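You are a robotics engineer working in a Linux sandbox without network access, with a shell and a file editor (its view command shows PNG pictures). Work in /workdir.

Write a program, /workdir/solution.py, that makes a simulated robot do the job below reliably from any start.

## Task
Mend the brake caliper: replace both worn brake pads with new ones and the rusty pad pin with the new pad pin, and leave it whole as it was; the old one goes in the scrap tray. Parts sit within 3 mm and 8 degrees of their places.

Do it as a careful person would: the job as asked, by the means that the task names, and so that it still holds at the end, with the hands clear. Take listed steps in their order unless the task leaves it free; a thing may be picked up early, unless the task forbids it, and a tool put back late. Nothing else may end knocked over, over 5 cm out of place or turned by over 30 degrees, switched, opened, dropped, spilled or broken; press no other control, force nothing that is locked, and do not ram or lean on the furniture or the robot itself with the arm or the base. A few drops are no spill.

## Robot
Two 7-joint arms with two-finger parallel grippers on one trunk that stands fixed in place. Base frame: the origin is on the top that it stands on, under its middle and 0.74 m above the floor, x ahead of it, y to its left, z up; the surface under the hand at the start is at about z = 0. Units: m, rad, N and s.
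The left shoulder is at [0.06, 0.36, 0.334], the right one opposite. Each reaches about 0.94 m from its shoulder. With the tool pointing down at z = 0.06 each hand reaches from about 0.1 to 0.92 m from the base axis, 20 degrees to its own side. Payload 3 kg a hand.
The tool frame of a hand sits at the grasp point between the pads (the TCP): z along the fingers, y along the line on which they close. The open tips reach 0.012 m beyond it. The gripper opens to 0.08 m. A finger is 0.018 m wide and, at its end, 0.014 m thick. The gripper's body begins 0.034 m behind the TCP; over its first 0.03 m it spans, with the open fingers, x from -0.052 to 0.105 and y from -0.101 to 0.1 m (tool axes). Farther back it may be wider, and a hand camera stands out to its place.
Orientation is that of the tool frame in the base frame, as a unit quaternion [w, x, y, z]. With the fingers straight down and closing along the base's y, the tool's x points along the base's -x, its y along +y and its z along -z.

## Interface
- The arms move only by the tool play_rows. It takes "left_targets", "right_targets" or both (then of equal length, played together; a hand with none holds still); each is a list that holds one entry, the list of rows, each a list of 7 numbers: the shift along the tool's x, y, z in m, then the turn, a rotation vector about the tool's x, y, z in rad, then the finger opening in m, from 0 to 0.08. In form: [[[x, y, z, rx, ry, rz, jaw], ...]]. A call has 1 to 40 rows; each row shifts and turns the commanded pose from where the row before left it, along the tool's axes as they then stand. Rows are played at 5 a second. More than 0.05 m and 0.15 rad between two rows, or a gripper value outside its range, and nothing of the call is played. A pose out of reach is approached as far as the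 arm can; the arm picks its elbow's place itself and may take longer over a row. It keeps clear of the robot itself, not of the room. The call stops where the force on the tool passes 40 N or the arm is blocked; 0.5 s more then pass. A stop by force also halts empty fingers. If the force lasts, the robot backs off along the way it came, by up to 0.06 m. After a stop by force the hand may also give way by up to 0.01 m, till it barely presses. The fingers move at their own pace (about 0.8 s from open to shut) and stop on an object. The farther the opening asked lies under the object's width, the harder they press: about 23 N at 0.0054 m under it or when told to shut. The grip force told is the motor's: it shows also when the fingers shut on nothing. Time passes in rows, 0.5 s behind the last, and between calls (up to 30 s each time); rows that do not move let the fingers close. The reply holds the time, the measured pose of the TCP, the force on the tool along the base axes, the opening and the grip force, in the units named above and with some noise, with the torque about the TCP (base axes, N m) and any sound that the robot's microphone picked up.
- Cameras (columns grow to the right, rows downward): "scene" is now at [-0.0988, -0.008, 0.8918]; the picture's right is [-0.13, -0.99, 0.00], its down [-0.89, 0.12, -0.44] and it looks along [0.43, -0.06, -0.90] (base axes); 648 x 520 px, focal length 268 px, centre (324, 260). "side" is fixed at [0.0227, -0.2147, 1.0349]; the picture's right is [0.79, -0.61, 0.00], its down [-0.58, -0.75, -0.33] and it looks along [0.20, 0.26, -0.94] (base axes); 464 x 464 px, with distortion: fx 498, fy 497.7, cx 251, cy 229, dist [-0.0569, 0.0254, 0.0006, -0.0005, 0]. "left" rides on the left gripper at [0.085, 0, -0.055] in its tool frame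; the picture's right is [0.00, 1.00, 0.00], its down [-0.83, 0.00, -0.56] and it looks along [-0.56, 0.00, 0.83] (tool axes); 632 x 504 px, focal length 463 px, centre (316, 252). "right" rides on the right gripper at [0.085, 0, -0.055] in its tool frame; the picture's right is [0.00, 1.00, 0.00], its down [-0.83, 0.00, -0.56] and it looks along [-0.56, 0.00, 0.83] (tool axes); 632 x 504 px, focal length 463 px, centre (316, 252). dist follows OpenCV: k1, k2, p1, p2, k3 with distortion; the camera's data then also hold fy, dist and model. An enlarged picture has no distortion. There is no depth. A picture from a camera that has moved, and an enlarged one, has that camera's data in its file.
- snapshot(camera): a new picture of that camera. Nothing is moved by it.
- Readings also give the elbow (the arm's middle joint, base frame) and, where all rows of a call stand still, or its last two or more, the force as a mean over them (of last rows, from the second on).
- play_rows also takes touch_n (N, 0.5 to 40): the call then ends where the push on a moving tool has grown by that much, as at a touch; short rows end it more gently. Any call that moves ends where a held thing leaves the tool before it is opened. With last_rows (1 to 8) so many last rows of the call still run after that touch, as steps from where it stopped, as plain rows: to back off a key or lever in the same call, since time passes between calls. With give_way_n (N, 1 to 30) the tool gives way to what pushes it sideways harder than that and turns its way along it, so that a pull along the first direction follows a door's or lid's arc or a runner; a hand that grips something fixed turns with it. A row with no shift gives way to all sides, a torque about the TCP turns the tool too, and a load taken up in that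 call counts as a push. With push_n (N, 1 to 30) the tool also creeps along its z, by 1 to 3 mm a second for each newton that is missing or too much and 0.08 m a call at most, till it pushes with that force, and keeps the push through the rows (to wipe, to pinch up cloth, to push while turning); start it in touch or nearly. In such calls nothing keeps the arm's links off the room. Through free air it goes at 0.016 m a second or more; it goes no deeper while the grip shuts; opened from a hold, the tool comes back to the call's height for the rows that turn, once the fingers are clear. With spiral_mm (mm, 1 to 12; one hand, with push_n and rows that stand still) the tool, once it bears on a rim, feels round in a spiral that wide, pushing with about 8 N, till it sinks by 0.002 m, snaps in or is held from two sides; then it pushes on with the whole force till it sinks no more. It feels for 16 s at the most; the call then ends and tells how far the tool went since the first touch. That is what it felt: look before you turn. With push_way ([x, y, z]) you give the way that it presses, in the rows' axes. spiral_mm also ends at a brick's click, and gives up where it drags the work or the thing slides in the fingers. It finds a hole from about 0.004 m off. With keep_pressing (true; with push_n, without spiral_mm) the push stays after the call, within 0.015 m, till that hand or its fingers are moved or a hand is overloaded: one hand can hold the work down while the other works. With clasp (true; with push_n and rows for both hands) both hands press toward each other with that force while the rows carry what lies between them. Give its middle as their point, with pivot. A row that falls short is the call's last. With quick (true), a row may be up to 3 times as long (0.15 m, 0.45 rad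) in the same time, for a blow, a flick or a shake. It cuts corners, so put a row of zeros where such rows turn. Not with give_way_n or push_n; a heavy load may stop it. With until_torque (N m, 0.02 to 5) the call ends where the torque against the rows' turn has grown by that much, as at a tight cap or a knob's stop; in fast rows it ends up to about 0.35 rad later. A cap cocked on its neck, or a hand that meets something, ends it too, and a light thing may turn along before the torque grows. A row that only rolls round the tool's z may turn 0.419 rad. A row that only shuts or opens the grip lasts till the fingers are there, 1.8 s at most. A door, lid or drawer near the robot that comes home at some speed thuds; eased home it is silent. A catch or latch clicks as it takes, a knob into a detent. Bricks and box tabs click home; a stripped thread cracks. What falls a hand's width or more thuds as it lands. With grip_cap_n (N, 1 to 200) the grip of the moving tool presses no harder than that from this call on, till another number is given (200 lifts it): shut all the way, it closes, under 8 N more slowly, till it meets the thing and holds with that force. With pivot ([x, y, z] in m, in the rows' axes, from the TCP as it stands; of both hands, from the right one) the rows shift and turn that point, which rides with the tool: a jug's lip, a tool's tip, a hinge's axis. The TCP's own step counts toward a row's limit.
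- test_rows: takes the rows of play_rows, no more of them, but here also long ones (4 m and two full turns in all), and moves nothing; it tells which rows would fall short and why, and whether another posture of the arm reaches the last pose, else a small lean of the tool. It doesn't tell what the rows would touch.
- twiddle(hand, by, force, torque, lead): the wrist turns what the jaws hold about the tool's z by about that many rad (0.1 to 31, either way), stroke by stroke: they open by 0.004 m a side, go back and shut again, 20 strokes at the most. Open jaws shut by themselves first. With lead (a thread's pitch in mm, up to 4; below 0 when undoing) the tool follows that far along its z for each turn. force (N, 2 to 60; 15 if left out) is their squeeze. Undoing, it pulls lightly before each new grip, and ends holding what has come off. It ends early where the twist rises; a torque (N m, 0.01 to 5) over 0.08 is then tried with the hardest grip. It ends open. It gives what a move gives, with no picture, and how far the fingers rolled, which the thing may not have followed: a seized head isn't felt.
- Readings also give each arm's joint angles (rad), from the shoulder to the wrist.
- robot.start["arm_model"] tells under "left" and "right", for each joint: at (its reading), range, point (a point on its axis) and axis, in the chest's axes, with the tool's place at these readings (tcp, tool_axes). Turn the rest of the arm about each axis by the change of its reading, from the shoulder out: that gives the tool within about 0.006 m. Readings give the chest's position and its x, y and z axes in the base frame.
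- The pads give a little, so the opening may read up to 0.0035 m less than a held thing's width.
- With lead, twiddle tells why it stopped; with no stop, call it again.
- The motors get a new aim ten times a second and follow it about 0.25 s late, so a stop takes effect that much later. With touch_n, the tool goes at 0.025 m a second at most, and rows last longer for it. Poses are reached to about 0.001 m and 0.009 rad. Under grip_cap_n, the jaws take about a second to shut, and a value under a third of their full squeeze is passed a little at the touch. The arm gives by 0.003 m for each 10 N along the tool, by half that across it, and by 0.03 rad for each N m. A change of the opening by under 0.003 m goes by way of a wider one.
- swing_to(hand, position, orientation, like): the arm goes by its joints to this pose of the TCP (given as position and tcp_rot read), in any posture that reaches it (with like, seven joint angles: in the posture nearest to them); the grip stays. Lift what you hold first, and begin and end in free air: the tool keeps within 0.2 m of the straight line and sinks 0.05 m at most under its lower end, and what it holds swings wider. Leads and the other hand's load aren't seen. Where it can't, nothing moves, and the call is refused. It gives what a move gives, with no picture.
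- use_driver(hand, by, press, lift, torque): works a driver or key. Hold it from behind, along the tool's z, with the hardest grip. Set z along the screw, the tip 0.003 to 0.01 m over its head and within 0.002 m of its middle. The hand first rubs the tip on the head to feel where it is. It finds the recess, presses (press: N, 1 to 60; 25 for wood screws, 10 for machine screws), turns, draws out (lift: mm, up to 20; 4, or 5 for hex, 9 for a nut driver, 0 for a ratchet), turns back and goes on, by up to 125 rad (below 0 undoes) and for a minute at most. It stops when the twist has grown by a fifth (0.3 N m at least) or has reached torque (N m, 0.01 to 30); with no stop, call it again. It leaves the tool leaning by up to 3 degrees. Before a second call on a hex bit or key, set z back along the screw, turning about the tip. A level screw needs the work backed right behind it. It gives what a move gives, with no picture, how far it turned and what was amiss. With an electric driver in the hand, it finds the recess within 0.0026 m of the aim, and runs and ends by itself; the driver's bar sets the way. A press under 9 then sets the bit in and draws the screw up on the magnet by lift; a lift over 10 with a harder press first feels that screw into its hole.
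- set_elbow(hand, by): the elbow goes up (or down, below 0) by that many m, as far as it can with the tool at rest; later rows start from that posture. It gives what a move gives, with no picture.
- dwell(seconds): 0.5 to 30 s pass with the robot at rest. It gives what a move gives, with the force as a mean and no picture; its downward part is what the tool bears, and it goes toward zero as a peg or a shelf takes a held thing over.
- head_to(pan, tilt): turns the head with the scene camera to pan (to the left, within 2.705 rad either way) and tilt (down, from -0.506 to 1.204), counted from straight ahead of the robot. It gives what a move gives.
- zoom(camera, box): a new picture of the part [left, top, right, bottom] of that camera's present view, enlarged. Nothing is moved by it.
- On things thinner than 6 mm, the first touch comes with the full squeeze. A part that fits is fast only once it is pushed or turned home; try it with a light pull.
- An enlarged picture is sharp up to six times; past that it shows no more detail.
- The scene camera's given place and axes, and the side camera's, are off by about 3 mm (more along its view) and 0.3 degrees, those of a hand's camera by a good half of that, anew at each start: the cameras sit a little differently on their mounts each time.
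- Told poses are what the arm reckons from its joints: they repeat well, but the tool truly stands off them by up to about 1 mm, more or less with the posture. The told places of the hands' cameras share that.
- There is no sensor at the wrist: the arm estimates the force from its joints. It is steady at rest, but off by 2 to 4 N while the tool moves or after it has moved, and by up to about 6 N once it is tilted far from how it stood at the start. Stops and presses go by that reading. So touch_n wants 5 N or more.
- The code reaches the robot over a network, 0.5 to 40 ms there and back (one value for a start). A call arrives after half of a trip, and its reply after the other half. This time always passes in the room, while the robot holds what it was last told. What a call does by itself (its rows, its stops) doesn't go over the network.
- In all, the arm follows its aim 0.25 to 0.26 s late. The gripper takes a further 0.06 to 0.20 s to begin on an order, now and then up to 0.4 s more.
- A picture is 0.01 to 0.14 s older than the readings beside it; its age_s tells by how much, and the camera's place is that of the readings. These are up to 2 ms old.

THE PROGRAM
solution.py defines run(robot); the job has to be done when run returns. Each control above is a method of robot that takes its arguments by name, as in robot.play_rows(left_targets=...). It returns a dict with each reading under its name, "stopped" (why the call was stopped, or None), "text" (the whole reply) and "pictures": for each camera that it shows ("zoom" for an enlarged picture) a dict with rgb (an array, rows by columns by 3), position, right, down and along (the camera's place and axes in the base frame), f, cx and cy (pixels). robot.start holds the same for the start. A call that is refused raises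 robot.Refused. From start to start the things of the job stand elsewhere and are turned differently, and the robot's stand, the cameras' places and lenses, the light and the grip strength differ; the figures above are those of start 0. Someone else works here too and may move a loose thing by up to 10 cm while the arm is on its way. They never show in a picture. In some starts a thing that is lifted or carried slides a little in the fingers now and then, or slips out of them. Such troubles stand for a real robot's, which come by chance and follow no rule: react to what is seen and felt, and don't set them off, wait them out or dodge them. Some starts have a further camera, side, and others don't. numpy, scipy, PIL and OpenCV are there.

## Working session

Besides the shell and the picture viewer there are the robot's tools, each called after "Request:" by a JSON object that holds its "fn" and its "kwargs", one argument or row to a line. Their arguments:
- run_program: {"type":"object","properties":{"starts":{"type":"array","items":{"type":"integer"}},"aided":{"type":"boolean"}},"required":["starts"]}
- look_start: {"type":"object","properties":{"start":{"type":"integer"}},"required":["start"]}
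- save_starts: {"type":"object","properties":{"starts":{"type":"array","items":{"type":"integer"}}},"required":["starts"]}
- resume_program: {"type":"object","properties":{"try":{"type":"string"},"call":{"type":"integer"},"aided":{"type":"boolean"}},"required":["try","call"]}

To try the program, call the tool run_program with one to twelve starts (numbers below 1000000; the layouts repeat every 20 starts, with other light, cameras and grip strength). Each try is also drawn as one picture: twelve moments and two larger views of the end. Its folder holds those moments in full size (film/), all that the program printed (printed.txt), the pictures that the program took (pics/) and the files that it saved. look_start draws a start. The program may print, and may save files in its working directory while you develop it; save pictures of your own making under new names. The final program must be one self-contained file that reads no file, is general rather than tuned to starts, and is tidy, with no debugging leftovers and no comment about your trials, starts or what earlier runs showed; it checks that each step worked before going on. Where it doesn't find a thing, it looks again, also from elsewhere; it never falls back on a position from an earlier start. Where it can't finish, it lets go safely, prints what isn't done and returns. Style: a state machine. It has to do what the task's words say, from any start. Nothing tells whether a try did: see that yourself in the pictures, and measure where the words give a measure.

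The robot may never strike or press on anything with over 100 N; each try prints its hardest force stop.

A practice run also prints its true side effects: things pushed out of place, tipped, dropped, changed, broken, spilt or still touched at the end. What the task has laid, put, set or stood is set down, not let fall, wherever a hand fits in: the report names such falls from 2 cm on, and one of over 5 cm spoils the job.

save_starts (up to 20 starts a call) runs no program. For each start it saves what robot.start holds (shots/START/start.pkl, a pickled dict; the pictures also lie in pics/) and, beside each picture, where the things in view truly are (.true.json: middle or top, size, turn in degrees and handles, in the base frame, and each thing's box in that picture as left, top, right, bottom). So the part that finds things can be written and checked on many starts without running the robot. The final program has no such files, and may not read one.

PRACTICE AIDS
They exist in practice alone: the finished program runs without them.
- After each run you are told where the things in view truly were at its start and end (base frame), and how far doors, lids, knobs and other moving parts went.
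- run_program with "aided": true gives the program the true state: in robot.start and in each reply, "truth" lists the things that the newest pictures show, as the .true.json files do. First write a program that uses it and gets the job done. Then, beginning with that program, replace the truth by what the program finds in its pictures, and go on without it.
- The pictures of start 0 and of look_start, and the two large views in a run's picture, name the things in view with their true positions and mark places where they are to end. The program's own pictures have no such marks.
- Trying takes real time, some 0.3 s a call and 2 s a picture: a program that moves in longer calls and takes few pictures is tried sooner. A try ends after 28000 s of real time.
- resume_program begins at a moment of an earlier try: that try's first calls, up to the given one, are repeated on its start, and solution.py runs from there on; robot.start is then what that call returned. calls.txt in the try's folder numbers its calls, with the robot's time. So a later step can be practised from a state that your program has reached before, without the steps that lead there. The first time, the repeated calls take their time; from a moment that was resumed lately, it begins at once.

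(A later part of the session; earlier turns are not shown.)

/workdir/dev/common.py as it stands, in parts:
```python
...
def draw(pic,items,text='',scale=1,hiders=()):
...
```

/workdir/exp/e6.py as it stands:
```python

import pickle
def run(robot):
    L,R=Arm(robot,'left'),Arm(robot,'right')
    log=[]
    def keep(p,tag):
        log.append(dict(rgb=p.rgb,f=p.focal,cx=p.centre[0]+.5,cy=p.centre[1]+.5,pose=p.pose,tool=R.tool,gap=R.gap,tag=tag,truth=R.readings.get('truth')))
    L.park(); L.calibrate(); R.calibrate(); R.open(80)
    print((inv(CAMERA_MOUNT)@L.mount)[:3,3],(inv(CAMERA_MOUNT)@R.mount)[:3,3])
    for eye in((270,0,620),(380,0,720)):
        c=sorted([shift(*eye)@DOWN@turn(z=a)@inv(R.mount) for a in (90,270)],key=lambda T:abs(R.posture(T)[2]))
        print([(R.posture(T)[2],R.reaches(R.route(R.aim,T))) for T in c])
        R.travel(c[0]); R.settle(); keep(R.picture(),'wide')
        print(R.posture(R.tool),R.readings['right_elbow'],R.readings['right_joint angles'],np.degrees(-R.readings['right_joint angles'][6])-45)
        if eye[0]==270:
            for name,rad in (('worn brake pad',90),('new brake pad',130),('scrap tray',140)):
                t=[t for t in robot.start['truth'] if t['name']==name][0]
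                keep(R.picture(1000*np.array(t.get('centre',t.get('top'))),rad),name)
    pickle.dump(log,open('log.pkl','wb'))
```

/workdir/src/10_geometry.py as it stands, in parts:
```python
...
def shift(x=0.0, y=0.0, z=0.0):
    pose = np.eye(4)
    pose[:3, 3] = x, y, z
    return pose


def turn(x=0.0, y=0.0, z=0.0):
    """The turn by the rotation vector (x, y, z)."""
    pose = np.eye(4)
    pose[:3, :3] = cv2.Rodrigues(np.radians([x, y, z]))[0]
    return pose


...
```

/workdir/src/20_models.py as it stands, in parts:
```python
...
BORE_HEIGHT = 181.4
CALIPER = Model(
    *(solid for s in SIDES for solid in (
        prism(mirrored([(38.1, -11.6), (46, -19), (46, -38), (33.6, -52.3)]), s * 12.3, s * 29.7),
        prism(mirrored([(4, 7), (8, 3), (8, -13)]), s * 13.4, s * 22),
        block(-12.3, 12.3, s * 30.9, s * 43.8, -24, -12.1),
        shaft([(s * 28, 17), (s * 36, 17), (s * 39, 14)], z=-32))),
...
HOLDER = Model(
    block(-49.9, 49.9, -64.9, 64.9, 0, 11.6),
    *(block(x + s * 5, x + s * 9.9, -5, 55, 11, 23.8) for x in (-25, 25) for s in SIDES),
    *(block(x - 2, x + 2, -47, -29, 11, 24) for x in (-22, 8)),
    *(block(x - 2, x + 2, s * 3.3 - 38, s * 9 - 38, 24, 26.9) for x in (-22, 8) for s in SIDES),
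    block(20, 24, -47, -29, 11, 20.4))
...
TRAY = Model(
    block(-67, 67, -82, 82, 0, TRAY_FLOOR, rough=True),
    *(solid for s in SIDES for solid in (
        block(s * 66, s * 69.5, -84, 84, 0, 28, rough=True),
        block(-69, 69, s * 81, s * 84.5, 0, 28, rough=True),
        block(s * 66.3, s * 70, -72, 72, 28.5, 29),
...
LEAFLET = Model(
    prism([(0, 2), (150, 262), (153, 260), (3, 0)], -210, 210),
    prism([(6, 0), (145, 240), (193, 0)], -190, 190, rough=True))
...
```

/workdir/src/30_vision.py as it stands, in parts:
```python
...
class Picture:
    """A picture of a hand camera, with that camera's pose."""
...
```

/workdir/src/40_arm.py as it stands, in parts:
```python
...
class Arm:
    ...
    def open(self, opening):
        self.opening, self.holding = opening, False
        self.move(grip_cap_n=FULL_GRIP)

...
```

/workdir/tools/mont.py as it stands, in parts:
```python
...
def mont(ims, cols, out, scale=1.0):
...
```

Request:
{"fn": "run_program", "kwargs": {
  "starts": [0,1,2,3,4,5,6,7,8,9],
  "aided": true
}}

```text
start 0: the program ran to its end; ended at 20 s after 24 calls; force stops 0; side effects: none; picture: runs/008_start0/film.png
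truly, at the start (base frame, m): new brake pad middle [0.229, -0.221, 0.044], turned -68.0 degrees; new brake pad middle [0.211, -0.175, 0.044], turned -68.0 degrees; new pad pin middle [0.162, -0.223, 0.027], turned 57.0 degrees; worn brake pad middle [0.233, -0.047, 0.168], turned -105.0 degrees; worn brake pad middle [0.237, -0.033, 0.168], turned 75.0 degrees; rusty pad pin middle [0.233, -0.046, 0.181], turned -105.0 degrees; scrap tray top [0.188, 0.125, 0.004], turned -80.0 degrees; brake leaflet middle [0.452, -0.155, 0.133], turned -97.0 degrees
truly, at the end (base frame, m): new brake pad middle [0.229, -0.221, 0.044], turned -68.0 degrees; new brake pad middle [0.211, -0.175, 0.044], turned -68.0 degrees; new pad pin middle [0.162, -0.223, 0.027], turned 57.0 degrees; worn brake pad middle [0.233, -0.047, 0.168], turned -105.0 degrees; worn brake pad middle [0.237, -0.033, 0.168], turned 75.0 degrees; rusty pad pin middle [0.233, -0.046, 0.181], turned -105.0 degrees; scrap tray top [0.188, 0.125, 0.004], turned -80.0 degrees
[-0.01236869 -2.45315044  0.62638711] [-0.72070602  0.67233363 -0.3538831 ]
[(np.float64(55.98300920299988), True), (np.float64(-97.75321585387061), True)]
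(array([  43.63708452, -474.57089525,  639.83453853]), array([ 98.73331435, -88.79463287, 690.72737542]), np.float64(55.90075021613649)) [-0.036, -0.4542, 0.632] [0.962, -0.661, 0.305, 2.285, -0.386, 1.295, -1.847] 60.825304760663045
[(np.float64(74.74303461559259), True), (np.float64(-109.83040374439159), True)]
(array([  33.7778406 , -418.33656203,  654.68402499]), array([187.18636211, -77.04789873, 774.83756774]), np.float64(74.68905757649696)) [0.0051, -0.4029, 0.6529] [0.871, -0.463, 0.176, 1.927, -0.442, 1.365, -2.077] 74.00333404867199

start 1: the program ran to its end; ended at 22 s after 24 calls; force stops 0; side effects: none; picture: runs/008_start1/film.png
truly, at the start (base frame, m): new brake pad middle [0.185, -0.202, 0.044], turned -71.0 degrees; new brake pad middle [0.169, -0.154, 0.044], turned -71.0 degrees; new pad pin middle [0.118, -0.199, 0.027], turned 54.0 degrees; worn brake pad middle [0.283, -0.097, 0.168], turned -105.0 degrees; worn brake pad middle [0.287, -0.083, 0.168], turned 75.0 degrees; rusty pad pin middle [0.283, -0.096, 0.181], turned -105.0 degrees; scrap tray top [0.319, 0.064, 0.004], turned -88.0 degrees; brake leaflet middle [0.566, -0.204, 0.133], turned -102.0 degrees; scrap tray middle [0.319, 0.064, 0.015], turned -88.0 degrees
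truly, at the end (base frame, m): new brake pad middle [0.185, -0.202, 0.044], turned -71.0 degrees; new brake pad middle [0.169, -0.154, 0.044], turned -71.0 degrees; new pad pin middle [0.118, -0.199, 0.027], turned 54.0 degrees; worn brake pad middle [0.283, -0.097, 0.168], turned -105.0 degrees; worn brake pad middle [0.287, -0.083, 0.168], turned 75.0 degrees; rusty pad pin middle [0.283, -0.096, 0.181], turned -105.0 degrees; scrap tray top [0.319, 0.064, 0.004], turned -88.0 degrees
[ 1.43251039  0.63592231 -2.48077723] [ 2.58051055 -0.02802425  1.16071615]
[(np.float64(55.83679240930712), True), (np.float64(-97.51671656737838), True)]
(array([  44.73743685, -469.28645211,  641.81898179]), array([ 98.64055094, -83.31719929, 692.52588632]), np.float64(55.72071105679842)) [-0.0389, -0.447, 0.633] [0.93, -0.649, 0.332, 2.269, -0.374, 1.297, -1.854] 61.22637521725463
[(np.float64(74.55327452839546), True), (np.float64(-109.83114185712859), True)]
(array([  35.13337269, -416.1393249 ,  655.18379014]), array([186.59039742, -74.20734458, 775.98234352]), np.float64(74.47878035403582)) [0.003, -0.3989, 0.6528] [0.843, -0.457, 0.201, 1.918, -0.428, 1.365, -2.082] 74.28981294623739

start 2: the program ran to its end; ended at 22 s after 24 calls; force stops 0; side effects: none; picture: runs/008_start2/film.png
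truly, at the start (base frame, m): new brake pad middle [0.261, -0.184, 0.044], turned -110.0 degrees; new brake pad middle [0.278, -0.137, 0.044], turned -110.0 degrees; new pad pin middle [0.21, -0.14, 0.027], turned 15.0 degrees; worn brake pad middle [0.283, 0.003, 0.168], turned -105.0 degrees; worn brake pad middle [0.287, 0.017, 0.168], turned 75.0 degrees; rusty pad pin middle [0.283, 0.004, 0.181], turned -105.0 degrees; scrap tray top [0.242, 0.179, 0.004], turned -96.0 degrees; brake leaflet middle [0.49, -0.024, 0.133], turned -85.0 degrees
truly, at the end (base frame, m): new brake pad middle [0.261, -0.184, 0.044], turned -110.0 degrees; new brake pad middle [0.278, -0.137, 0.044], turned -110.0 degrees; new pad pin middle [0.21, -0.14, 0.027], turned 15.0 degrees; worn brake pad middle [0.283, 0.003, 0.168], turned -105.0 degrees; worn brake pad middle [0.287, 0.017, 0.168], turned 75.0 degrees; rusty pad pin middle [0.283, 0.004, 0.181], turned -105.0 degrees; scrap tray top [0.242, 0.179, 0.004], turned -96.0 degrees
[-0.3099793  -0.20039978 -3.44775736] [ 0.34691629  0.10146848 -1.35319727]
[(np.float64(55.77280162885609), True), (np.float64(-97.57445898714772), True)]
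(array([  43.83447409, -473.64121135,  640.19168972]), array([ 98.73457878, -87.70174768, 690.04857376]), np.float64(55.71503038954569)) [-0.052, -0.446, 0.6288] [0.871, -0.677, 0.368, 2.286, -0.337, 1.276, -1.888] 63.17443172069942
[(np.float64(74.52831693855842), True), (np.float64(-108.97779744351342), True)]
(array([  35.16056958, -415.97041392,  655.21537239]), array([187.02563554, -73.77453998, 774.74773453]), np.float64(74.62458890818914)) [-0.004, -0.395, 0.6519] [0.78, -0.463, 0.244, 1.923, -0.403, 1.358, -2.103] 75.49302431601214

start 3: the program ran to its end; ended at 19 s after 24 calls; force stops 0; side effects: none; picture: runs/008_start3/film.png
truly, at the start (base frame, m): new brake pad middle [0.19, -0.114, 0.044], turned -105.0 degrees; new brake pad middle [0.203, -0.066, 0.044], turned -105.0 degrees; new pad pin middle [0.136, -0.075, 0.027], turned 25.0 degrees; worn brake pad middle [0.233, 0.053, 0.168], turned -105.0 degrees; worn brake pad middle [0.237, 0.067, 0.168], turned 75.0 degrees; rusty pad pin middle [0.233, 0.054, 0.181], turned -105.0 degrees; scrap tray top [0.225, 0.222, 0.004], turned -102.0 degrees; brake leaflet middle [0.483, -0.004, 0.133], turned -87.0 degrees; scrap tray middle [0.225, 0.222, 0.015], turned -102.0 degrees
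truly, at the end (base frame, m): new brake pad middle [0.19, -0.114, 0.044], turned -105.0 degrees; new brake pad middle [0.203, -0.066, 0.044], turned -105.0 degrees; new pad pin middle [0.136, -0.075, 0.027], turned 25.0 degrees; worn brake pad middle [0.233, 0.053, 0.168], turned -105.0 degrees; worn brake pad middle [0.237, 0.067, 0.168], turned 75.0 degrees; rusty pad pin middle [0.233, 0.054, 0.181], turned -105.0 degrees; scrap tray top [0.225, 0.222, 0.004], turned -102.0 degrees
[ 0.40562266 -0.73394543 -2.09396128] [ 0.77169602 -1.10225182 -3.48058626]
[(np.float64(55.52445087067099), True), (np.float64(-97.27294096135071), True)]
(array([  44.92986138, -471.294802  ,  641.10805585]), array([ 97.29286825, -84.58764369, 687.63427672]), np.float64(55.33741547933681)) [-0.0509, -0.445, 0.629] [0.873, -0.672, 0.374, 2.29, -0.342, 1.274, -1.88] 62.716065484594765
[(np.float64(74.30690858905734), True), (np.float64(-108.12769814949439), True)]
(array([  33.89867064, -418.6440347 ,  654.63779846]), array([186.37645679, -76.05946899, 772.26152084]), np.float64(74.41715579823153)) [-0.005, -0.398, 0.6521] [0.785, -0.473, 0.239, 1.939, -0.4, 1.346, -2.101] 75.37843275698596

start 4: the program ran to its end; ended at 20 s after 24 calls; force stops 0; side effects: none; picture: runs/008_start4/film.png
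truly, at the start (base frame, m): new brake pad middle [0.269, -0.255, 0.044], turned -124.0 degrees; new brake pad middle [0.297, -0.213, 0.044], turned -124.0 degrees; new pad pin middle [0.23, -0.2, 0.027], turned 1.0 degrees; worn brake pad middle [0.283, -0.047, 0.168], turned -105.0 degrees; worn brake pad middle [0.287, -0.033, 0.168], turned 75.0 degrees; rusty pad pin middle [0.283, -0.046, 0.181], turned -105.0 degrees; scrap tray top [0.234, 0.148, 0.004], turned -74.0 degrees; brake leaflet middle [0.496, -0.126, 0.133], turned -92.0 degrees
truly, at the end (base frame, m): new brake pad middle [0.269, -0.255, 0.044], turned -124.0 degrees; new brake pad middle [0.297, -0.213, 0.044], turned -124.0 degrees; new pad pin middle [0.23, -0.2, 0.027], turned 1.0 degrees; worn brake pad middle [0.283, -0.047, 0.168], turned -105.0 degrees; worn brake pad middle [0.287, -0.033, 0.168], turned 75.0 degrees; rusty pad pin middle [0.283, -0.046, 0.181], turned -105.0 degrees; scrap tray top [0.234, 0.148, 0.004], turned -74.0 degrees
[-0.11312426 -0.99736399 -0.2813562 ] [-0.47415433 -0.67347297 -1.7190552 ]
[(np.float64(55.70498190471994), True), (np.float64(-97.55841211739228), True)]
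(array([  44.12516284, -472.70733745,  640.5518645 ]), array([ 98.51033434, -86.58634515, 689.56035788]), np.float64(55.86062474776668)) [-0.043, -0.4489, 0.631] [0.915, -0.663, 0.34, 2.283, -0.36, 1.29, -1.868] 62.02851613043778
[(np.float64(74.49435041178603), True), (np.float64(-109.41461609067893), True)]
(array([  33.48448155, -420.06371945,  654.34087608]), array([184.73569504, -77.44509518, 773.43977918]), np.float64(74.29600952881219)) [-0.0009, -0.4012, 0.652] [0.826, -0.471, 0.211, 1.936, -0.421, 1.356, -2.087] 74.57629184380282

start 5: the program ran to its end; ended at 19 s after 24 calls; force stops 0; side effects: none; picture: runs/008_start5/film.png
truly, at the start (base frame, m): new brake pad middle [0.351, -0.189, 0.044], turned -100.0 degrees; new brake pad middle [0.359, -0.14, 0.044], turned -100.0 degrees; new pad pin middle [0.293, -0.155, 0.027], turned 26.0 degrees; worn brake pad middle [0.233, 0.003, 0.168], turned -105.0 degrees; worn brake pad middle [0.237, 0.017, 0.168], turned 75.0 degrees; rusty pad pin middle [0.233, 0.004, 0.181], turned -105.0 degrees; scrap tray top [0.296, 0.157, 0.004], turned -101.0 degrees; brake leaflet middle [0.565, -0.014, 0.133], turned -85.0 degrees
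truly, at the end (base frame, m): new brake pad middle [0.351, -0.189, 0.044], turned -100.0 degrees; new brake pad middle [0.359, -0.14, 0.044], turned -100.0 degrees; new pad pin middle [0.293, -0.155, 0.027], turned 26.0 degrees; worn brake pad middle [0.233, 0.003, 0.168], turned -105.0 degrees; worn brake pad middle [0.237, 0.017, 0.168], turned 75.0 degrees; rusty pad pin middle [0.233, 0.004, 0.181], turned -105.0 degrees; scrap tray top [0.296, 0.157, 0.004], turned -101.0 degrees
[-0.60306996 -0.84534824  3.27196938] [ 0.08920947 -0.39884615 -1.01885972]
[(np.float64(55.762162529341424), True), (np.float64(-97.57017523489631), True)]
(array([  44.2687332 , -472.96355556,  640.46494475]), array([ 98.03972602, -86.84318703, 690.15137486]), np.float64(55.62977724350719)) [-0.0449, -0.4488, 0.6301] [0.908, -0.667, 0.346, 2.285, -0.36, 1.288, -1.866] 61.91392457141163
[(np.float64(74.53423647870358), True), (np.float64(-109.53542914563283), True)]
(array([  34.01429906, -418.52283975,  654.66933214]), array([185.9486988 , -76.34878994, 774.1760592 ]), np.float64(74.85333825281009)) [-0.0009, -0.3999, 0.652] [0.822, -0.468, 0.215, 1.932, -0.415, 1.356, -2.096] 75.09195385942056

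start 6: the program ran to its end; ended at 22 s after 24 calls; force stops 0; side effects: none; picture: runs/008_start6/film.png
truly, at the start (base frame, m): new brake pad middle [0.339, -0.261, 0.044], turned -78.0 degrees; new brake pad middle [0.329, -0.212, 0.044], turned -78.0 degrees; new pad pin middle [0.273, -0.252, 0.027], turned 49.0 degrees; worn brake pad middle [0.283, -0.097, 0.168], turned -105.0 degrees; worn brake pad middle [0.287, -0.083, 0.168], turned 75.0 degrees; rusty pad pin middle [0.283, -0.096, 0.181], turned -105.0 degrees; scrap tray top [0.311, 0.089, 0.004], turned -109.0 degrees; brake leaflet middle [0.564, -0.166, 0.133], turned -89.0 degrees
truly, at the end (base frame, m): new brake pad middle [0.339, -0.261, 0.044], turned -78.0 degrees; new brake pad middle [0.329, -0.212, 0.044], turned -78.0 degrees; new pad pin middle [0.273, -0.252, 0.027], turned 49.0 degrees; worn brake pad middle [0.283, -0.097, 0.168], turned -105.0 degrees; worn brake pad middle [0.287, -0.083, 0.168], turned 75.0 degrees; rusty pad pin middle [0.283, -0.096, 0.181], turned -105.0 degrees; scrap tray top [0.311, 0.089, 0.004], turned -109.0 degrees
[-0.34508215 -0.31381482  2.44645352] [-0.55164486 -0.34965766 -2.52869865]
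[(np.float64(55.69999855735938), True), (np.float64(-97.53298555156536), True)]
(array([  43.98322657, -473.47625064,  640.26067901]), array([ 98.49096693, -87.2977213 , 688.67606623]), np.float64(55.76691854368852)) [-0.0612, -0.4419, 0.6259] [0.82, -0.691, 0.403, 2.293, -0.307, 1.262, -1.915] 64.72141776755265
[(np.float64(74.48469777901292), True), (np.float64(-108.8097765169783), True)]
(array([  33.05086726, -419.76861278,  654.35988696]), array([187.0782699 , -78.16191712, 772.80575949]), np.float64(74.81882442139045)) [-0.0119, -0.394, 0.6509] [0.731, -0.483, 0.272, 1.943, -0.375, 1.34, -2.122] 76.58164412676068

start 7: the program ran to its end; ended at 22 s after 24 calls; force stops 0; side effects: none; picture: runs/008_start7/film.png
truly, at the start (base frame, m): new brake pad middle [0.355, -0.262, 0.044], turned -64.0 degrees; new brake pad middle [0.333, -0.217, 0.044], turned -64.0 degrees; new pad pin middle [0.288, -0.268, 0.027], turned 63.0 degrees; worn brake pad middle [0.283, -0.097, 0.168], turned -105.0 degrees; worn brake pad middle [0.287, -0.083, 0.168], turned 75.0 degrees; rusty pad pin middle [0.283, -0.096, 0.181], turned -105.0 degrees; scrap tray top [0.277, 0.069, 0.004], turned -89.0 degrees; brake leaflet middle [0.59, -0.185, 0.133], turned -90.0 degrees; pad holder middle [0.321, -0.25, 0.014], turned -64.0 degrees
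truly, at the end (base frame, m): new brake pad middle [0.355, -0.262, 0.044], turned -64.0 degrees; new brake pad middle [0.333, -0.217, 0.044], turned -64.0 degrees; new pad pin middle [0.288, -0.268, 0.027], turned 63.0 degrees; worn brake pad middle [0.283, -0.097, 0.168], turned -105.0 degrees; worn brake pad middle [0.287, -0.083, 0.168], turned 75.0 degrees; rusty pad pin middle [0.283, -0.096, 0.181], turned -105.0 degrees; scrap tray top [0.277, 0.069, 0.004], turned -89.0 degrees
[-0.77516775 -0.21562166  0.43168298] [-0.24073709 -0.63156961 -1.51403687]
[(np.float64(55.68631030516252), True), (np.float64(-97.57391311110263), True)]
(array([  44.16141107, -473.044743  ,  640.42947831]), array([ 98.26995361, -86.85590296, 689.20903806]), np.float64(55.5262338681228)) [-0.0441, -0.4501, 0.6299] [0.915, -0.667, 0.342, 2.286, -0.361, 1.285, -1.864] 61.79933301238546
[(np.float64(74.46917113940344), True), (np.float64(-109.39968534136382), True)]
(array([  33.74446905, -418.99826543,  654.56021551]), array([185.98202075, -76.90838347, 773.92202059]), np.float64(74.30412186183315)) [-0.0009, -0.4, 0.652] [0.826, -0.468, 0.211, 1.932, -0.419, 1.358, -2.086] 74.51899606428972

start 8: the program ran to its end; ended at 18 s after 24 calls; force stops 0; side effects: none; picture: runs/008_start8/film.png
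truly, at the start (base frame, m): new brake pad middle [0.229, -0.105, 0.044], turned -109.0 degrees; new brake pad middle [0.245, -0.058, 0.044], turned -109.0 degrees; new pad pin middle [0.177, -0.063, 0.027], turned 21.0 degrees; worn brake pad middle [0.283, 0.053, 0.168], turned -105.0 degrees; worn brake pad middle [0.287, 0.067, 0.168], turned 75.0 degrees; rusty pad pin middle [0.283, 0.054, 0.181], turned -105.0 degrees; scrap tray top [0.359, 0.227, 0.004], turned -99.0 degrees; brake leaflet middle [0.598, -0.023, 0.133], turned -81.0 degrees
truly, at the end (base frame, m): new brake pad middle [0.229, -0.105, 0.044], turned -109.0 degrees; new brake pad middle [0.245, -0.058, 0.044], turned -109.0 degrees; new pad pin middle [0.177, -0.063, 0.027], turned 21.0 degrees; worn brake pad middle [0.283, 0.053, 0.168], turned -105.0 degrees; worn brake pad middle [0.287, 0.067, 0.168], turned 75.0 degrees; rusty pad pin middle [0.283, 0.054, 0.181], turned -105.0 degrees; scrap tray top [0.359, 0.227, 0.004], turned -99.0 degrees
[ 0.0808847  -0.967568    0.22307755] [ 0.89613892  0.59498002 -0.72934712]
[(np.float64(55.880549262811144), True), (np.float64(-97.57756157746906), True)]
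(array([  44.09936694, -472.40800058,  640.66041687]), array([ 98.69998773, -86.41414799, 690.4250426 ]), np.float64(55.702134552851106)) [-0.0561, -0.4439, 0.627] [0.843, -0.682, 0.387, 2.286, -0.321, 1.272, -1.901] 63.9192768543695
[(np.float64(74.61508592612114), True), (np.float64(-108.99895177989184), True)]
(array([  34.51696419, -416.93149344,  654.99598119]), array([187.43176857, -75.30547025, 774.81969701]), np.float64(74.44013075732573)) [-0.0069, -0.394, 0.6519] [0.752, -0.469, 0.26, 1.927, -0.389, 1.346, -2.11] 75.8940947726037

start 9: the program ran to its end; ended at 19 s after 24 calls; force stops 0; side effects: none; picture: runs/008_start9/film.png
truly, at the start (base frame, m): new brake pad middle [0.215, -0.123, 0.044], turned -105.0 degrees; new brake pad middle [0.228, -0.075, 0.044], turned -105.0 degrees; new pad pin middle [0.16, -0.084, 0.027], turned 26.0 degrees; worn brake pad middle [0.283, 0.053, 0.168], turned -105.0 degrees; worn brake pad middle [0.287, 0.067, 0.168], turned 75.0 degrees; rusty pad pin middle [0.283, 0.054, 0.181], turned -105.0 degrees; scrap tray top [0.166, 0.194, 0.004], turned -72.0 degrees; brake leaflet middle [0.531, -0.029, 0.133], turned -103.0 degrees
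truly, at the end (base frame, m): new brake pad middle [0.215, -0.123, 0.044], turned -105.0 degrees; new brake pad middle [0.228, -0.075, 0.044], turned -105.0 degrees; new pad pin middle [0.16, -0.084, 0.027], turned 26.0 degrees; worn brake pad middle [0.283, 0.053, 0.168], turned -105.0 degrees; worn brake pad middle [0.287, 0.067, 0.168], turned 75.0 degrees; rusty pad pin middle [0.283, 0.054, 0.181], turned -105.0 degrees; scrap tray top [0.166, 0.194, 0.004], turned -72.0 degrees
[-1.2797877  -0.36814199  2.12446424] [-2.44893028 -2.06754399 -3.35939664]
[(np.float64(55.519347192467706), True), (np.float64(-97.52655498881947), True)]
(array([  44.44897781, -475.53527073,  639.51393901]), array([ 96.48738953, -88.91939994, 687.14976751]), np.float64(55.617455639180264)) [-0.053, -0.449, 0.6271] [0.876, -0.684, 0.368, 2.299, -0.339, 1.276, -1.888] 63.17443172069942
[(np.float64(74.38072350886654), True), (np.float64(-109.81097355147408), True)]
(array([  32.50649651, -421.71275341,  653.94475044]), array([185.03651713, -79.33923404, 772.11397673]), np.float64(74.1223058071372)) [-0.0068, -0.4, 0.651] [0.785, -0.482, 0.236, 1.946, -0.4, 1.346, -2.096] 75.09195385942056
```

```bash
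cd /workdir && sed -i 's/^def run(robot):/def run(robot):\n    print=lambda *a:None/' exp/e6.py && cat src/*.py exp/e6.py > solution.py
```

```text
(no output)
```

Request:
{"fn": "run_program", "kwargs": {
  "starts": [10,11,12,13,14,15,16,17,18,19],
  "aided": true
}}

```text
start 10: the program ran to its end; ended at 21 s after 24 calls; force stops 0; side effects: none; picture: runs/009_start10/film.png
truly, at the start (base frame, m): new brake pad middle [0.312, -0.253, 0.044], turned -111.0 degrees; new brake pad middle [0.329, -0.207, 0.044], turned -111.0 degrees; new pad pin middle [0.261, -0.209, 0.027], turned 15.0 degrees; worn brake pad middle [0.283, -0.047, 0.168], turned -105.0 degrees; worn brake pad middle [0.287, -0.033, 0.168], turned 75.0 degrees; rusty pad pin middle [0.283, -0.046, 0.181], turned -105.0 degrees; scrap tray top [0.237, 0.166, 0.004], turned -114.0 degrees; pad holder middle [0.297, -0.221, 0.014], turned -111.0 degrees; brake leaflet middle [0.599, -0.121, 0.133], turned -87.0 degrees
truly, at the end (base frame, m): new brake pad middle [0.312, -0.253, 0.044], turned -111.0 degrees; new brake pad middle [0.329, -0.207, 0.044], turned -111.0 degrees; new pad pin middle [0.261, -0.209, 0.027], turned 15.0 degrees; worn brake pad middle [0.283, -0.047, 0.168], turned -105.0 degrees; worn brake pad middle [0.287, -0.033, 0.168], turned 75.0 degrees; rusty pad pin middle [0.283, -0.046, 0.181], turned -105.0 degrees; scrap tray top [0.237, 0.166, 0.004], turned -114.0 degrees

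start 11: the program ran to its end; ended at 19 s after 24 calls; force stops 0; side effects: none; picture: runs/009_start11/film.png
truly, at the start (base frame, m): new brake pad middle [0.168, -0.064, 0.044], turned -105.0 degrees; new brake pad middle [0.181, -0.016, 0.044], turned -105.0 degrees; new pad pin middle [0.114, -0.026, 0.027], turned 21.0 degrees; worn brake pad middle [0.283, 0.053, 0.168], turned -105.0 degrees; worn brake pad middle [0.287, 0.067, 0.168], turned 75.0 degrees; rusty pad pin middle [0.283, 0.054, 0.181], turned -105.0 degrees; scrap tray top [0.192, 0.198, 0.004], turned -70.0 degrees; brake leaflet middle [0.481, -0.048, 0.133], turned -96.0 degrees
truly, at the end (base frame, m): new brake pad middle [0.168, -0.064, 0.044], turned -105.0 degrees; new brake pad middle [0.181, -0.016, 0.044], turned -105.0 degrees; new pad pin middle [0.114, -0.026, 0.027], turned 21.0 degrees; worn brake pad middle [0.283, 0.053, 0.168], turned -105.0 degrees; worn brake pad middle [0.287, 0.067, 0.168], turned 75.0 degrees; rusty pad pin middle [0.283, 0.054, 0.181], turned -105.0 degrees; scrap tray top [0.192, 0.198, 0.004], turned -70.0 degrees

start 12: the program ran to its end; ended at 20 s after 24 calls; force stops 0; side effects: none; picture: runs/009_start12/film.png
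truly, at the start (base frame, m): new brake pad middle [0.255, -0.153, 0.044], turned -124.0 degrees; new brake pad middle [0.283, -0.112, 0.044], turned -124.0 degrees; new pad pin middle [0.216, -0.098, 0.027], turned 1.0 degrees; worn brake pad middle [0.283, 0.053, 0.168], turned -105.0 degrees; worn brake pad middle [0.287, 0.067, 0.168], turned 75.0 degrees; rusty pad pin middle [0.283, 0.054, 0.181], turned -105.0 degrees; scrap tray top [0.24, 0.222, 0.004], turned -69.0 degrees; brake leaflet middle [0.501, 0.05, 0.133], turned -84.0 degrees
truly, at the end (base frame, m): new brake pad middle [0.255, -0.153, 0.044], turned -124.0 degrees; new brake pad middle [0.283, -0.112, 0.044], turned -124.0 degrees; new pad pin middle [0.216, -0.098, 0.027], turned 1.0 degrees; worn brake pad middle [0.283, 0.053, 0.168], turned -105.0 degrees; worn brake pad middle [0.287, 0.067, 0.168], turned 75.0 degrees; rusty pad pin middle [0.283, 0.054, 0.181], turned -105.0 degrees; scrap tray top [0.24, 0.222, 0.004], turned -69.0 degrees

start 13: the program ran to its end; ended at 21 s after 24 calls; force stops 0; side effects: none; picture: runs/009_start13/film.png
truly, at the start (base frame, m): new brake pad middle [0.348, -0.205, 0.044], turned -68.0 degrees; new brake pad middle [0.329, -0.159, 0.044], turned -68.0 degrees; new pad pin middle [0.281, -0.206, 0.027], turned 59.0 degrees; worn brake pad middle [0.283, -0.047, 0.168], turned -105.0 degrees; worn brake pad middle [0.287, -0.033, 0.168], turned 75.0 degrees; rusty pad pin middle [0.283, -0.046, 0.181], turned -105.0 degrees; scrap tray top [0.295, 0.118, 0.004], turned -86.0 degrees; brake leaflet middle [0.555, -0.061, 0.133], turned -97.0 degrees; pad holder middle [0.315, -0.191, 0.014], turned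 -68.0 degrees
truly, at the end (base frame, m): new brake pad middle [0.348, -0.205, 0.044], turned -68.0 degrees; new brake pad middle [0.329, -0.159, 0.044], turned -68.0 degrees; new pad pin middle [0.281, -0.206, 0.027], turned 59.0 degrees; worn brake pad middle [0.283, -0.047, 0.168], turned -105.0 degrees; worn brake pad middle [0.287, -0.033, 0.168], turned 75.0 degrees; rusty pad pin middle [0.283, -0.046, 0.181], turned -105.0 degrees; scrap tray top [0.295, 0.118, 0.004], turned -86.0 degrees

start 14: the program ran to its end; ended at 19 s after 24 calls; force stops 0; side effects: none; picture: runs/009_start14/film.png
truly, at the start (base frame, m): new brake pad middle [0.173, -0.075, 0.044], turned -113.0 degrees; new brake pad middle [0.193, -0.029, 0.044], turned -113.0 degrees; new pad pin middle [0.124, -0.029, 0.027], turned 18.0 degrees; worn brake pad middle [0.233, 0.103, 0.168], turned -105.0 degrees; worn brake pad middle [0.237, 0.117, 0.168], turned 75.0 degrees; rusty pad pin middle [0.233, 0.104, 0.181], turned -105.0 degrees; scrap tray top [0.31, 0.263, 0.004], turned -94.0 degrees; brake leaflet middle [0.541, 0.064, 0.133], turned -83.0 degrees
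truly, at the end (base frame, m): new brake pad middle [0.173, -0.075, 0.044], turned -113.0 degrees; new brake pad middle [0.193, -0.029, 0.044], turned -113.0 degrees; new pad pin middle [0.124, -0.029, 0.027], turned 18.0 degrees; worn brake pad middle [0.233, 0.103, 0.168], turned -105.0 degrees; worn brake pad middle [0.237, 0.117, 0.168], turned 75.0 degrees; rusty pad pin middle [0.233, 0.104, 0.181], turned -105.0 degrees; scrap tray top [0.31, 0.263, 0.004], turned -94.0 degrees

start 15: the program ran to its end; ended at 20 s after 24 calls; force stops 0; side effects: none; picture: runs/009_start15/film.png
truly, at the start (base frame, m): new brake pad middle [0.209, -0.15, 0.044], turned -97.0 degrees; new brake pad middle [0.215, -0.101, 0.044], turned -97.0 degrees; new pad pin middle [0.15, -0.119, 0.027], turned 33.0 degrees; worn brake pad middle [0.233, 0.003, 0.168], turned -105.0 degrees; worn brake pad middle [0.237, 0.017, 0.168], turned 75.0 degrees; rusty pad pin middle [0.233, 0.004, 0.181], turned -105.0 degrees; scrap tray top [0.207, 0.195, 0.004], turned -58.0 degrees; brake leaflet middle [0.516, 0.008, 0.133], turned -91.0 degrees
truly, at the end (base frame, m): new brake pad middle [0.209, -0.15, 0.044], turned -97.0 degrees; new brake pad middle [0.215, -0.101, 0.044], turned -97.0 degrees; new pad pin middle [0.15, -0.119, 0.027], turned 33.0 degrees; worn brake pad middle [0.233, 0.003, 0.168], turned -105.0 degrees; worn brake pad middle [0.237, 0.017, 0.168], turned 75.0 degrees; rusty pad pin middle [0.233, 0.004, 0.181], turned -105.0 degrees; scrap tray top [0.207, 0.195, 0.004], turned -58.0 degrees

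start 16: the program ran to its end; ended at 19 s after 24 calls; force stops 0; side effects: none; picture: runs/009_start16/film.png
truly, at the start (base frame, m): new brake pad middle [0.379, -0.218, 0.044], turned -89.0 degrees; new brake pad middle [0.378, -0.168, 0.044], turned -89.0 degrees; new pad pin middle [0.316, -0.195, 0.027], turned 36.0 degrees; worn brake pad middle [0.283, -0.047, 0.168], turned -105.0 degrees; worn brake pad middle [0.287, -0.033, 0.168], turned 75.0 degrees; rusty pad pin middle [0.283, -0.046, 0.181], turned -105.0 degrees; scrap tray top [0.237, 0.163, 0.004], turned -64.0 degrees; brake leaflet middle [0.596, -0.07, 0.133], turned -85.0 degrees
truly, at the end (base frame, m): new brake pad middle [0.379, -0.218, 0.044], turned -89.0 degrees; new brake pad middle [0.378, -0.168, 0.044], turned -89.0 degrees; new pad pin middle [0.316, -0.195, 0.027], turned 36.0 degrees; worn brake pad middle [0.283, -0.047, 0.168], turned -105.0 degrees; worn brake pad middle [0.287, -0.033, 0.168], turned 75.0 degrees; rusty pad pin middle [0.283, -0.046, 0.181], turned -105.0 degrees; scrap tray top [0.237, 0.163, 0.004], turned -64.0 degrees

start 17: the program ran to its end; ended at 19 s after 24 calls; force stops 0; side effects: none; picture: runs/009_start17/film.png
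truly, at the start (base frame, m): new brake pad middle [0.191, -0.144, 0.044], turned -100.0 degrees; new brake pad middle [0.2, -0.095, 0.044], turned -100.0 degrees; new pad pin middle [0.133, -0.11, 0.027], turned 30.0 degrees; worn brake pad middle [0.233, 0.003, 0.168], turned -105.0 degrees; worn brake pad middle [0.237, 0.017, 0.168], turned 75.0 degrees; rusty pad pin middle [0.233, 0.004, 0.181], turned -105.0 degrees; scrap tray top [0.197, 0.201, 0.004], turned -66.0 degrees; brake leaflet middle [0.53, -0.047, 0.133], turned -89.0 degrees
truly, at the end (base frame, m): new brake pad middle [0.191, -0.144, 0.044], turned -100.0 degrees; new brake pad middle [0.2, -0.095, 0.044], turned -100.0 degrees; new pad pin middle [0.133, -0.11, 0.027], turned 30.0 degrees; worn brake pad middle [0.233, 0.003, 0.168], turned -105.0 degrees; worn brake pad middle [0.237, 0.017, 0.168], turned 75.0 degrees; rusty pad pin middle [0.233, 0.004, 0.181], turned -105.0 degrees; scrap tray top [0.197, 0.201, 0.004], turned -66.0 degrees

start 18: the program ran to its end; ended at 21 s after 24 calls; force stops 0; side effects: none; picture: runs/009_start18/film.png
truly, at the start (base frame, m): new brake pad middle [0.269, -0.214, 0.044], turned -112.0 degrees; new brake pad middle [0.288, -0.168, 0.044], turned -112.0 degrees; new pad pin middle [0.219, -0.169, 0.027], turned 13.0 degrees; worn brake pad middle [0.233, 0.003, 0.168], turned -105.0 degrees; worn brake pad middle [0.237, 0.017, 0.168], turned 75.0 degrees; rusty pad pin middle [0.233, 0.004, 0.181], turned -105.0 degrees; scrap tray top [0.166, 0.183, 0.004], turned -90.0 degrees; brake leaflet middle [0.497, -0.055, 0.133], turned -87.0 degrees; pad holder middle [0.255, -0.182, 0.014], turned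 -112.0 degrees
truly, at the end (base frame, m): new brake pad middle [0.269, -0.214, 0.044], turned -112.0 degrees; new brake pad middle [0.288, -0.168, 0.044], turned -112.0 degrees; new pad pin middle [0.219, -0.169, 0.027], turned 13.0 degrees; worn brake pad middle [0.233, 0.003, 0.168], turned -105.0 degrees; worn brake pad middle [0.237, 0.017, 0.168], turned 75.0 degrees; rusty pad pin middle [0.233, 0.004, 0.181], turned -105.0 degrees; scrap tray top [0.166, 0.183, 0.004], turned -90.0 degrees

start 19: the program ran to its end; ended at 18 s after 24 calls; force stops 0; side effects: none; picture: runs/009_start19/film.png
truly, at the start (base frame, m): new brake pad middle [0.377, -0.101, 0.044], turned -86.0 degrees; new brake pad middle [0.374, -0.051, 0.044], turned -86.0 degrees; new pad pin middle [0.313, -0.081, 0.027], turned 43.0 degrees; worn brake pad middle [0.283, 0.053, 0.168], turned -105.0 degrees; worn brake pad middle [0.287, 0.067, 0.168], turned 75.0 degrees; rusty pad pin middle [0.283, 0.054, 0.181], turned -105.0 degrees; scrap tray top [0.308, 0.222, 0.004], turned -112.0 degrees; brake leaflet middle [0.607, 0.023, 0.133], turned -94.0 degrees
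truly, at the end (base frame, m): new brake pad middle [0.377, -0.101, 0.044], turned -86.0 degrees; new brake pad middle [0.374, -0.051, 0.044], turned -86.0 degrees; new pad pin middle [0.313, -0.081, 0.027], turned 43.0 degrees; worn brake pad middle [0.283, 0.053, 0.168], turned -105.0 degrees; worn brake pad middle [0.287, 0.067, 0.168], turned 75.0 degrees; rusty pad pin middle [0.283, 0.054, 0.181], turned -105.0 degrees; scrap tray top [0.308, 0.222, 0.004], turned -112.0 degrees
```

```bash
cd /workdir && cat >> dev/common.py <<'E'
def truth_of(start):
    T={}
    for f in glob.glob(f'/workdir/shots/{start%20}/pics/*.true.json'):
        t=json.load(open(f))['things']
        if len(t)>len(T): T=t
    g=lambda n:[t for t in T if t['name']==n]
    c=np.mean([t['centre'] for t in g('worn brake pad')],0)*1000
    h=np.mean([t['centre'] for t in g('new brake pad')],0)*1000
    tr=g('scrap tray')[0]; l=g('brake leaflet')[0]
    return dict(caliper=shift(c[0],c[1],BORE_HEIGHT)@turn(z=-105),holder=shift(h[0],h[1])@turn(z=g('new brake pad')[0]['yaw'])@shift(y=-25),
        tray=shift(*np.array(tr['top'][:2])*1000)@turn(z=tr['yaw']),leaflet=shift(*np.array(l['centre'][:2])*1000)@turn(z=l['yaw'])@shift(y=-96.5))
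E
cat > dev/t2.py <<'E'
exec(open('/workdir/dev/common.py').read())
ims=[]
for s in (0,1,5,11):
    L=pickle.load(open(glob.glob(f'runs/00[89]_start{s}/log.pkl')[0],'rb')); T=truth_of(s)
    for i in (0,3,4):
        p=Picture(L[i],L[i]['pose'])
        ims.append(draw(p,[(CALIPER,T['caliper']),(HOLDER,T['holder']),(TRAY,T['tray']),(LEAFLET,T['leaflet'])],str(s)))
mont(ims,3,'tmp/a.png',0.9)
E
python3 dev/t2.py
```

```text
(no output)
```

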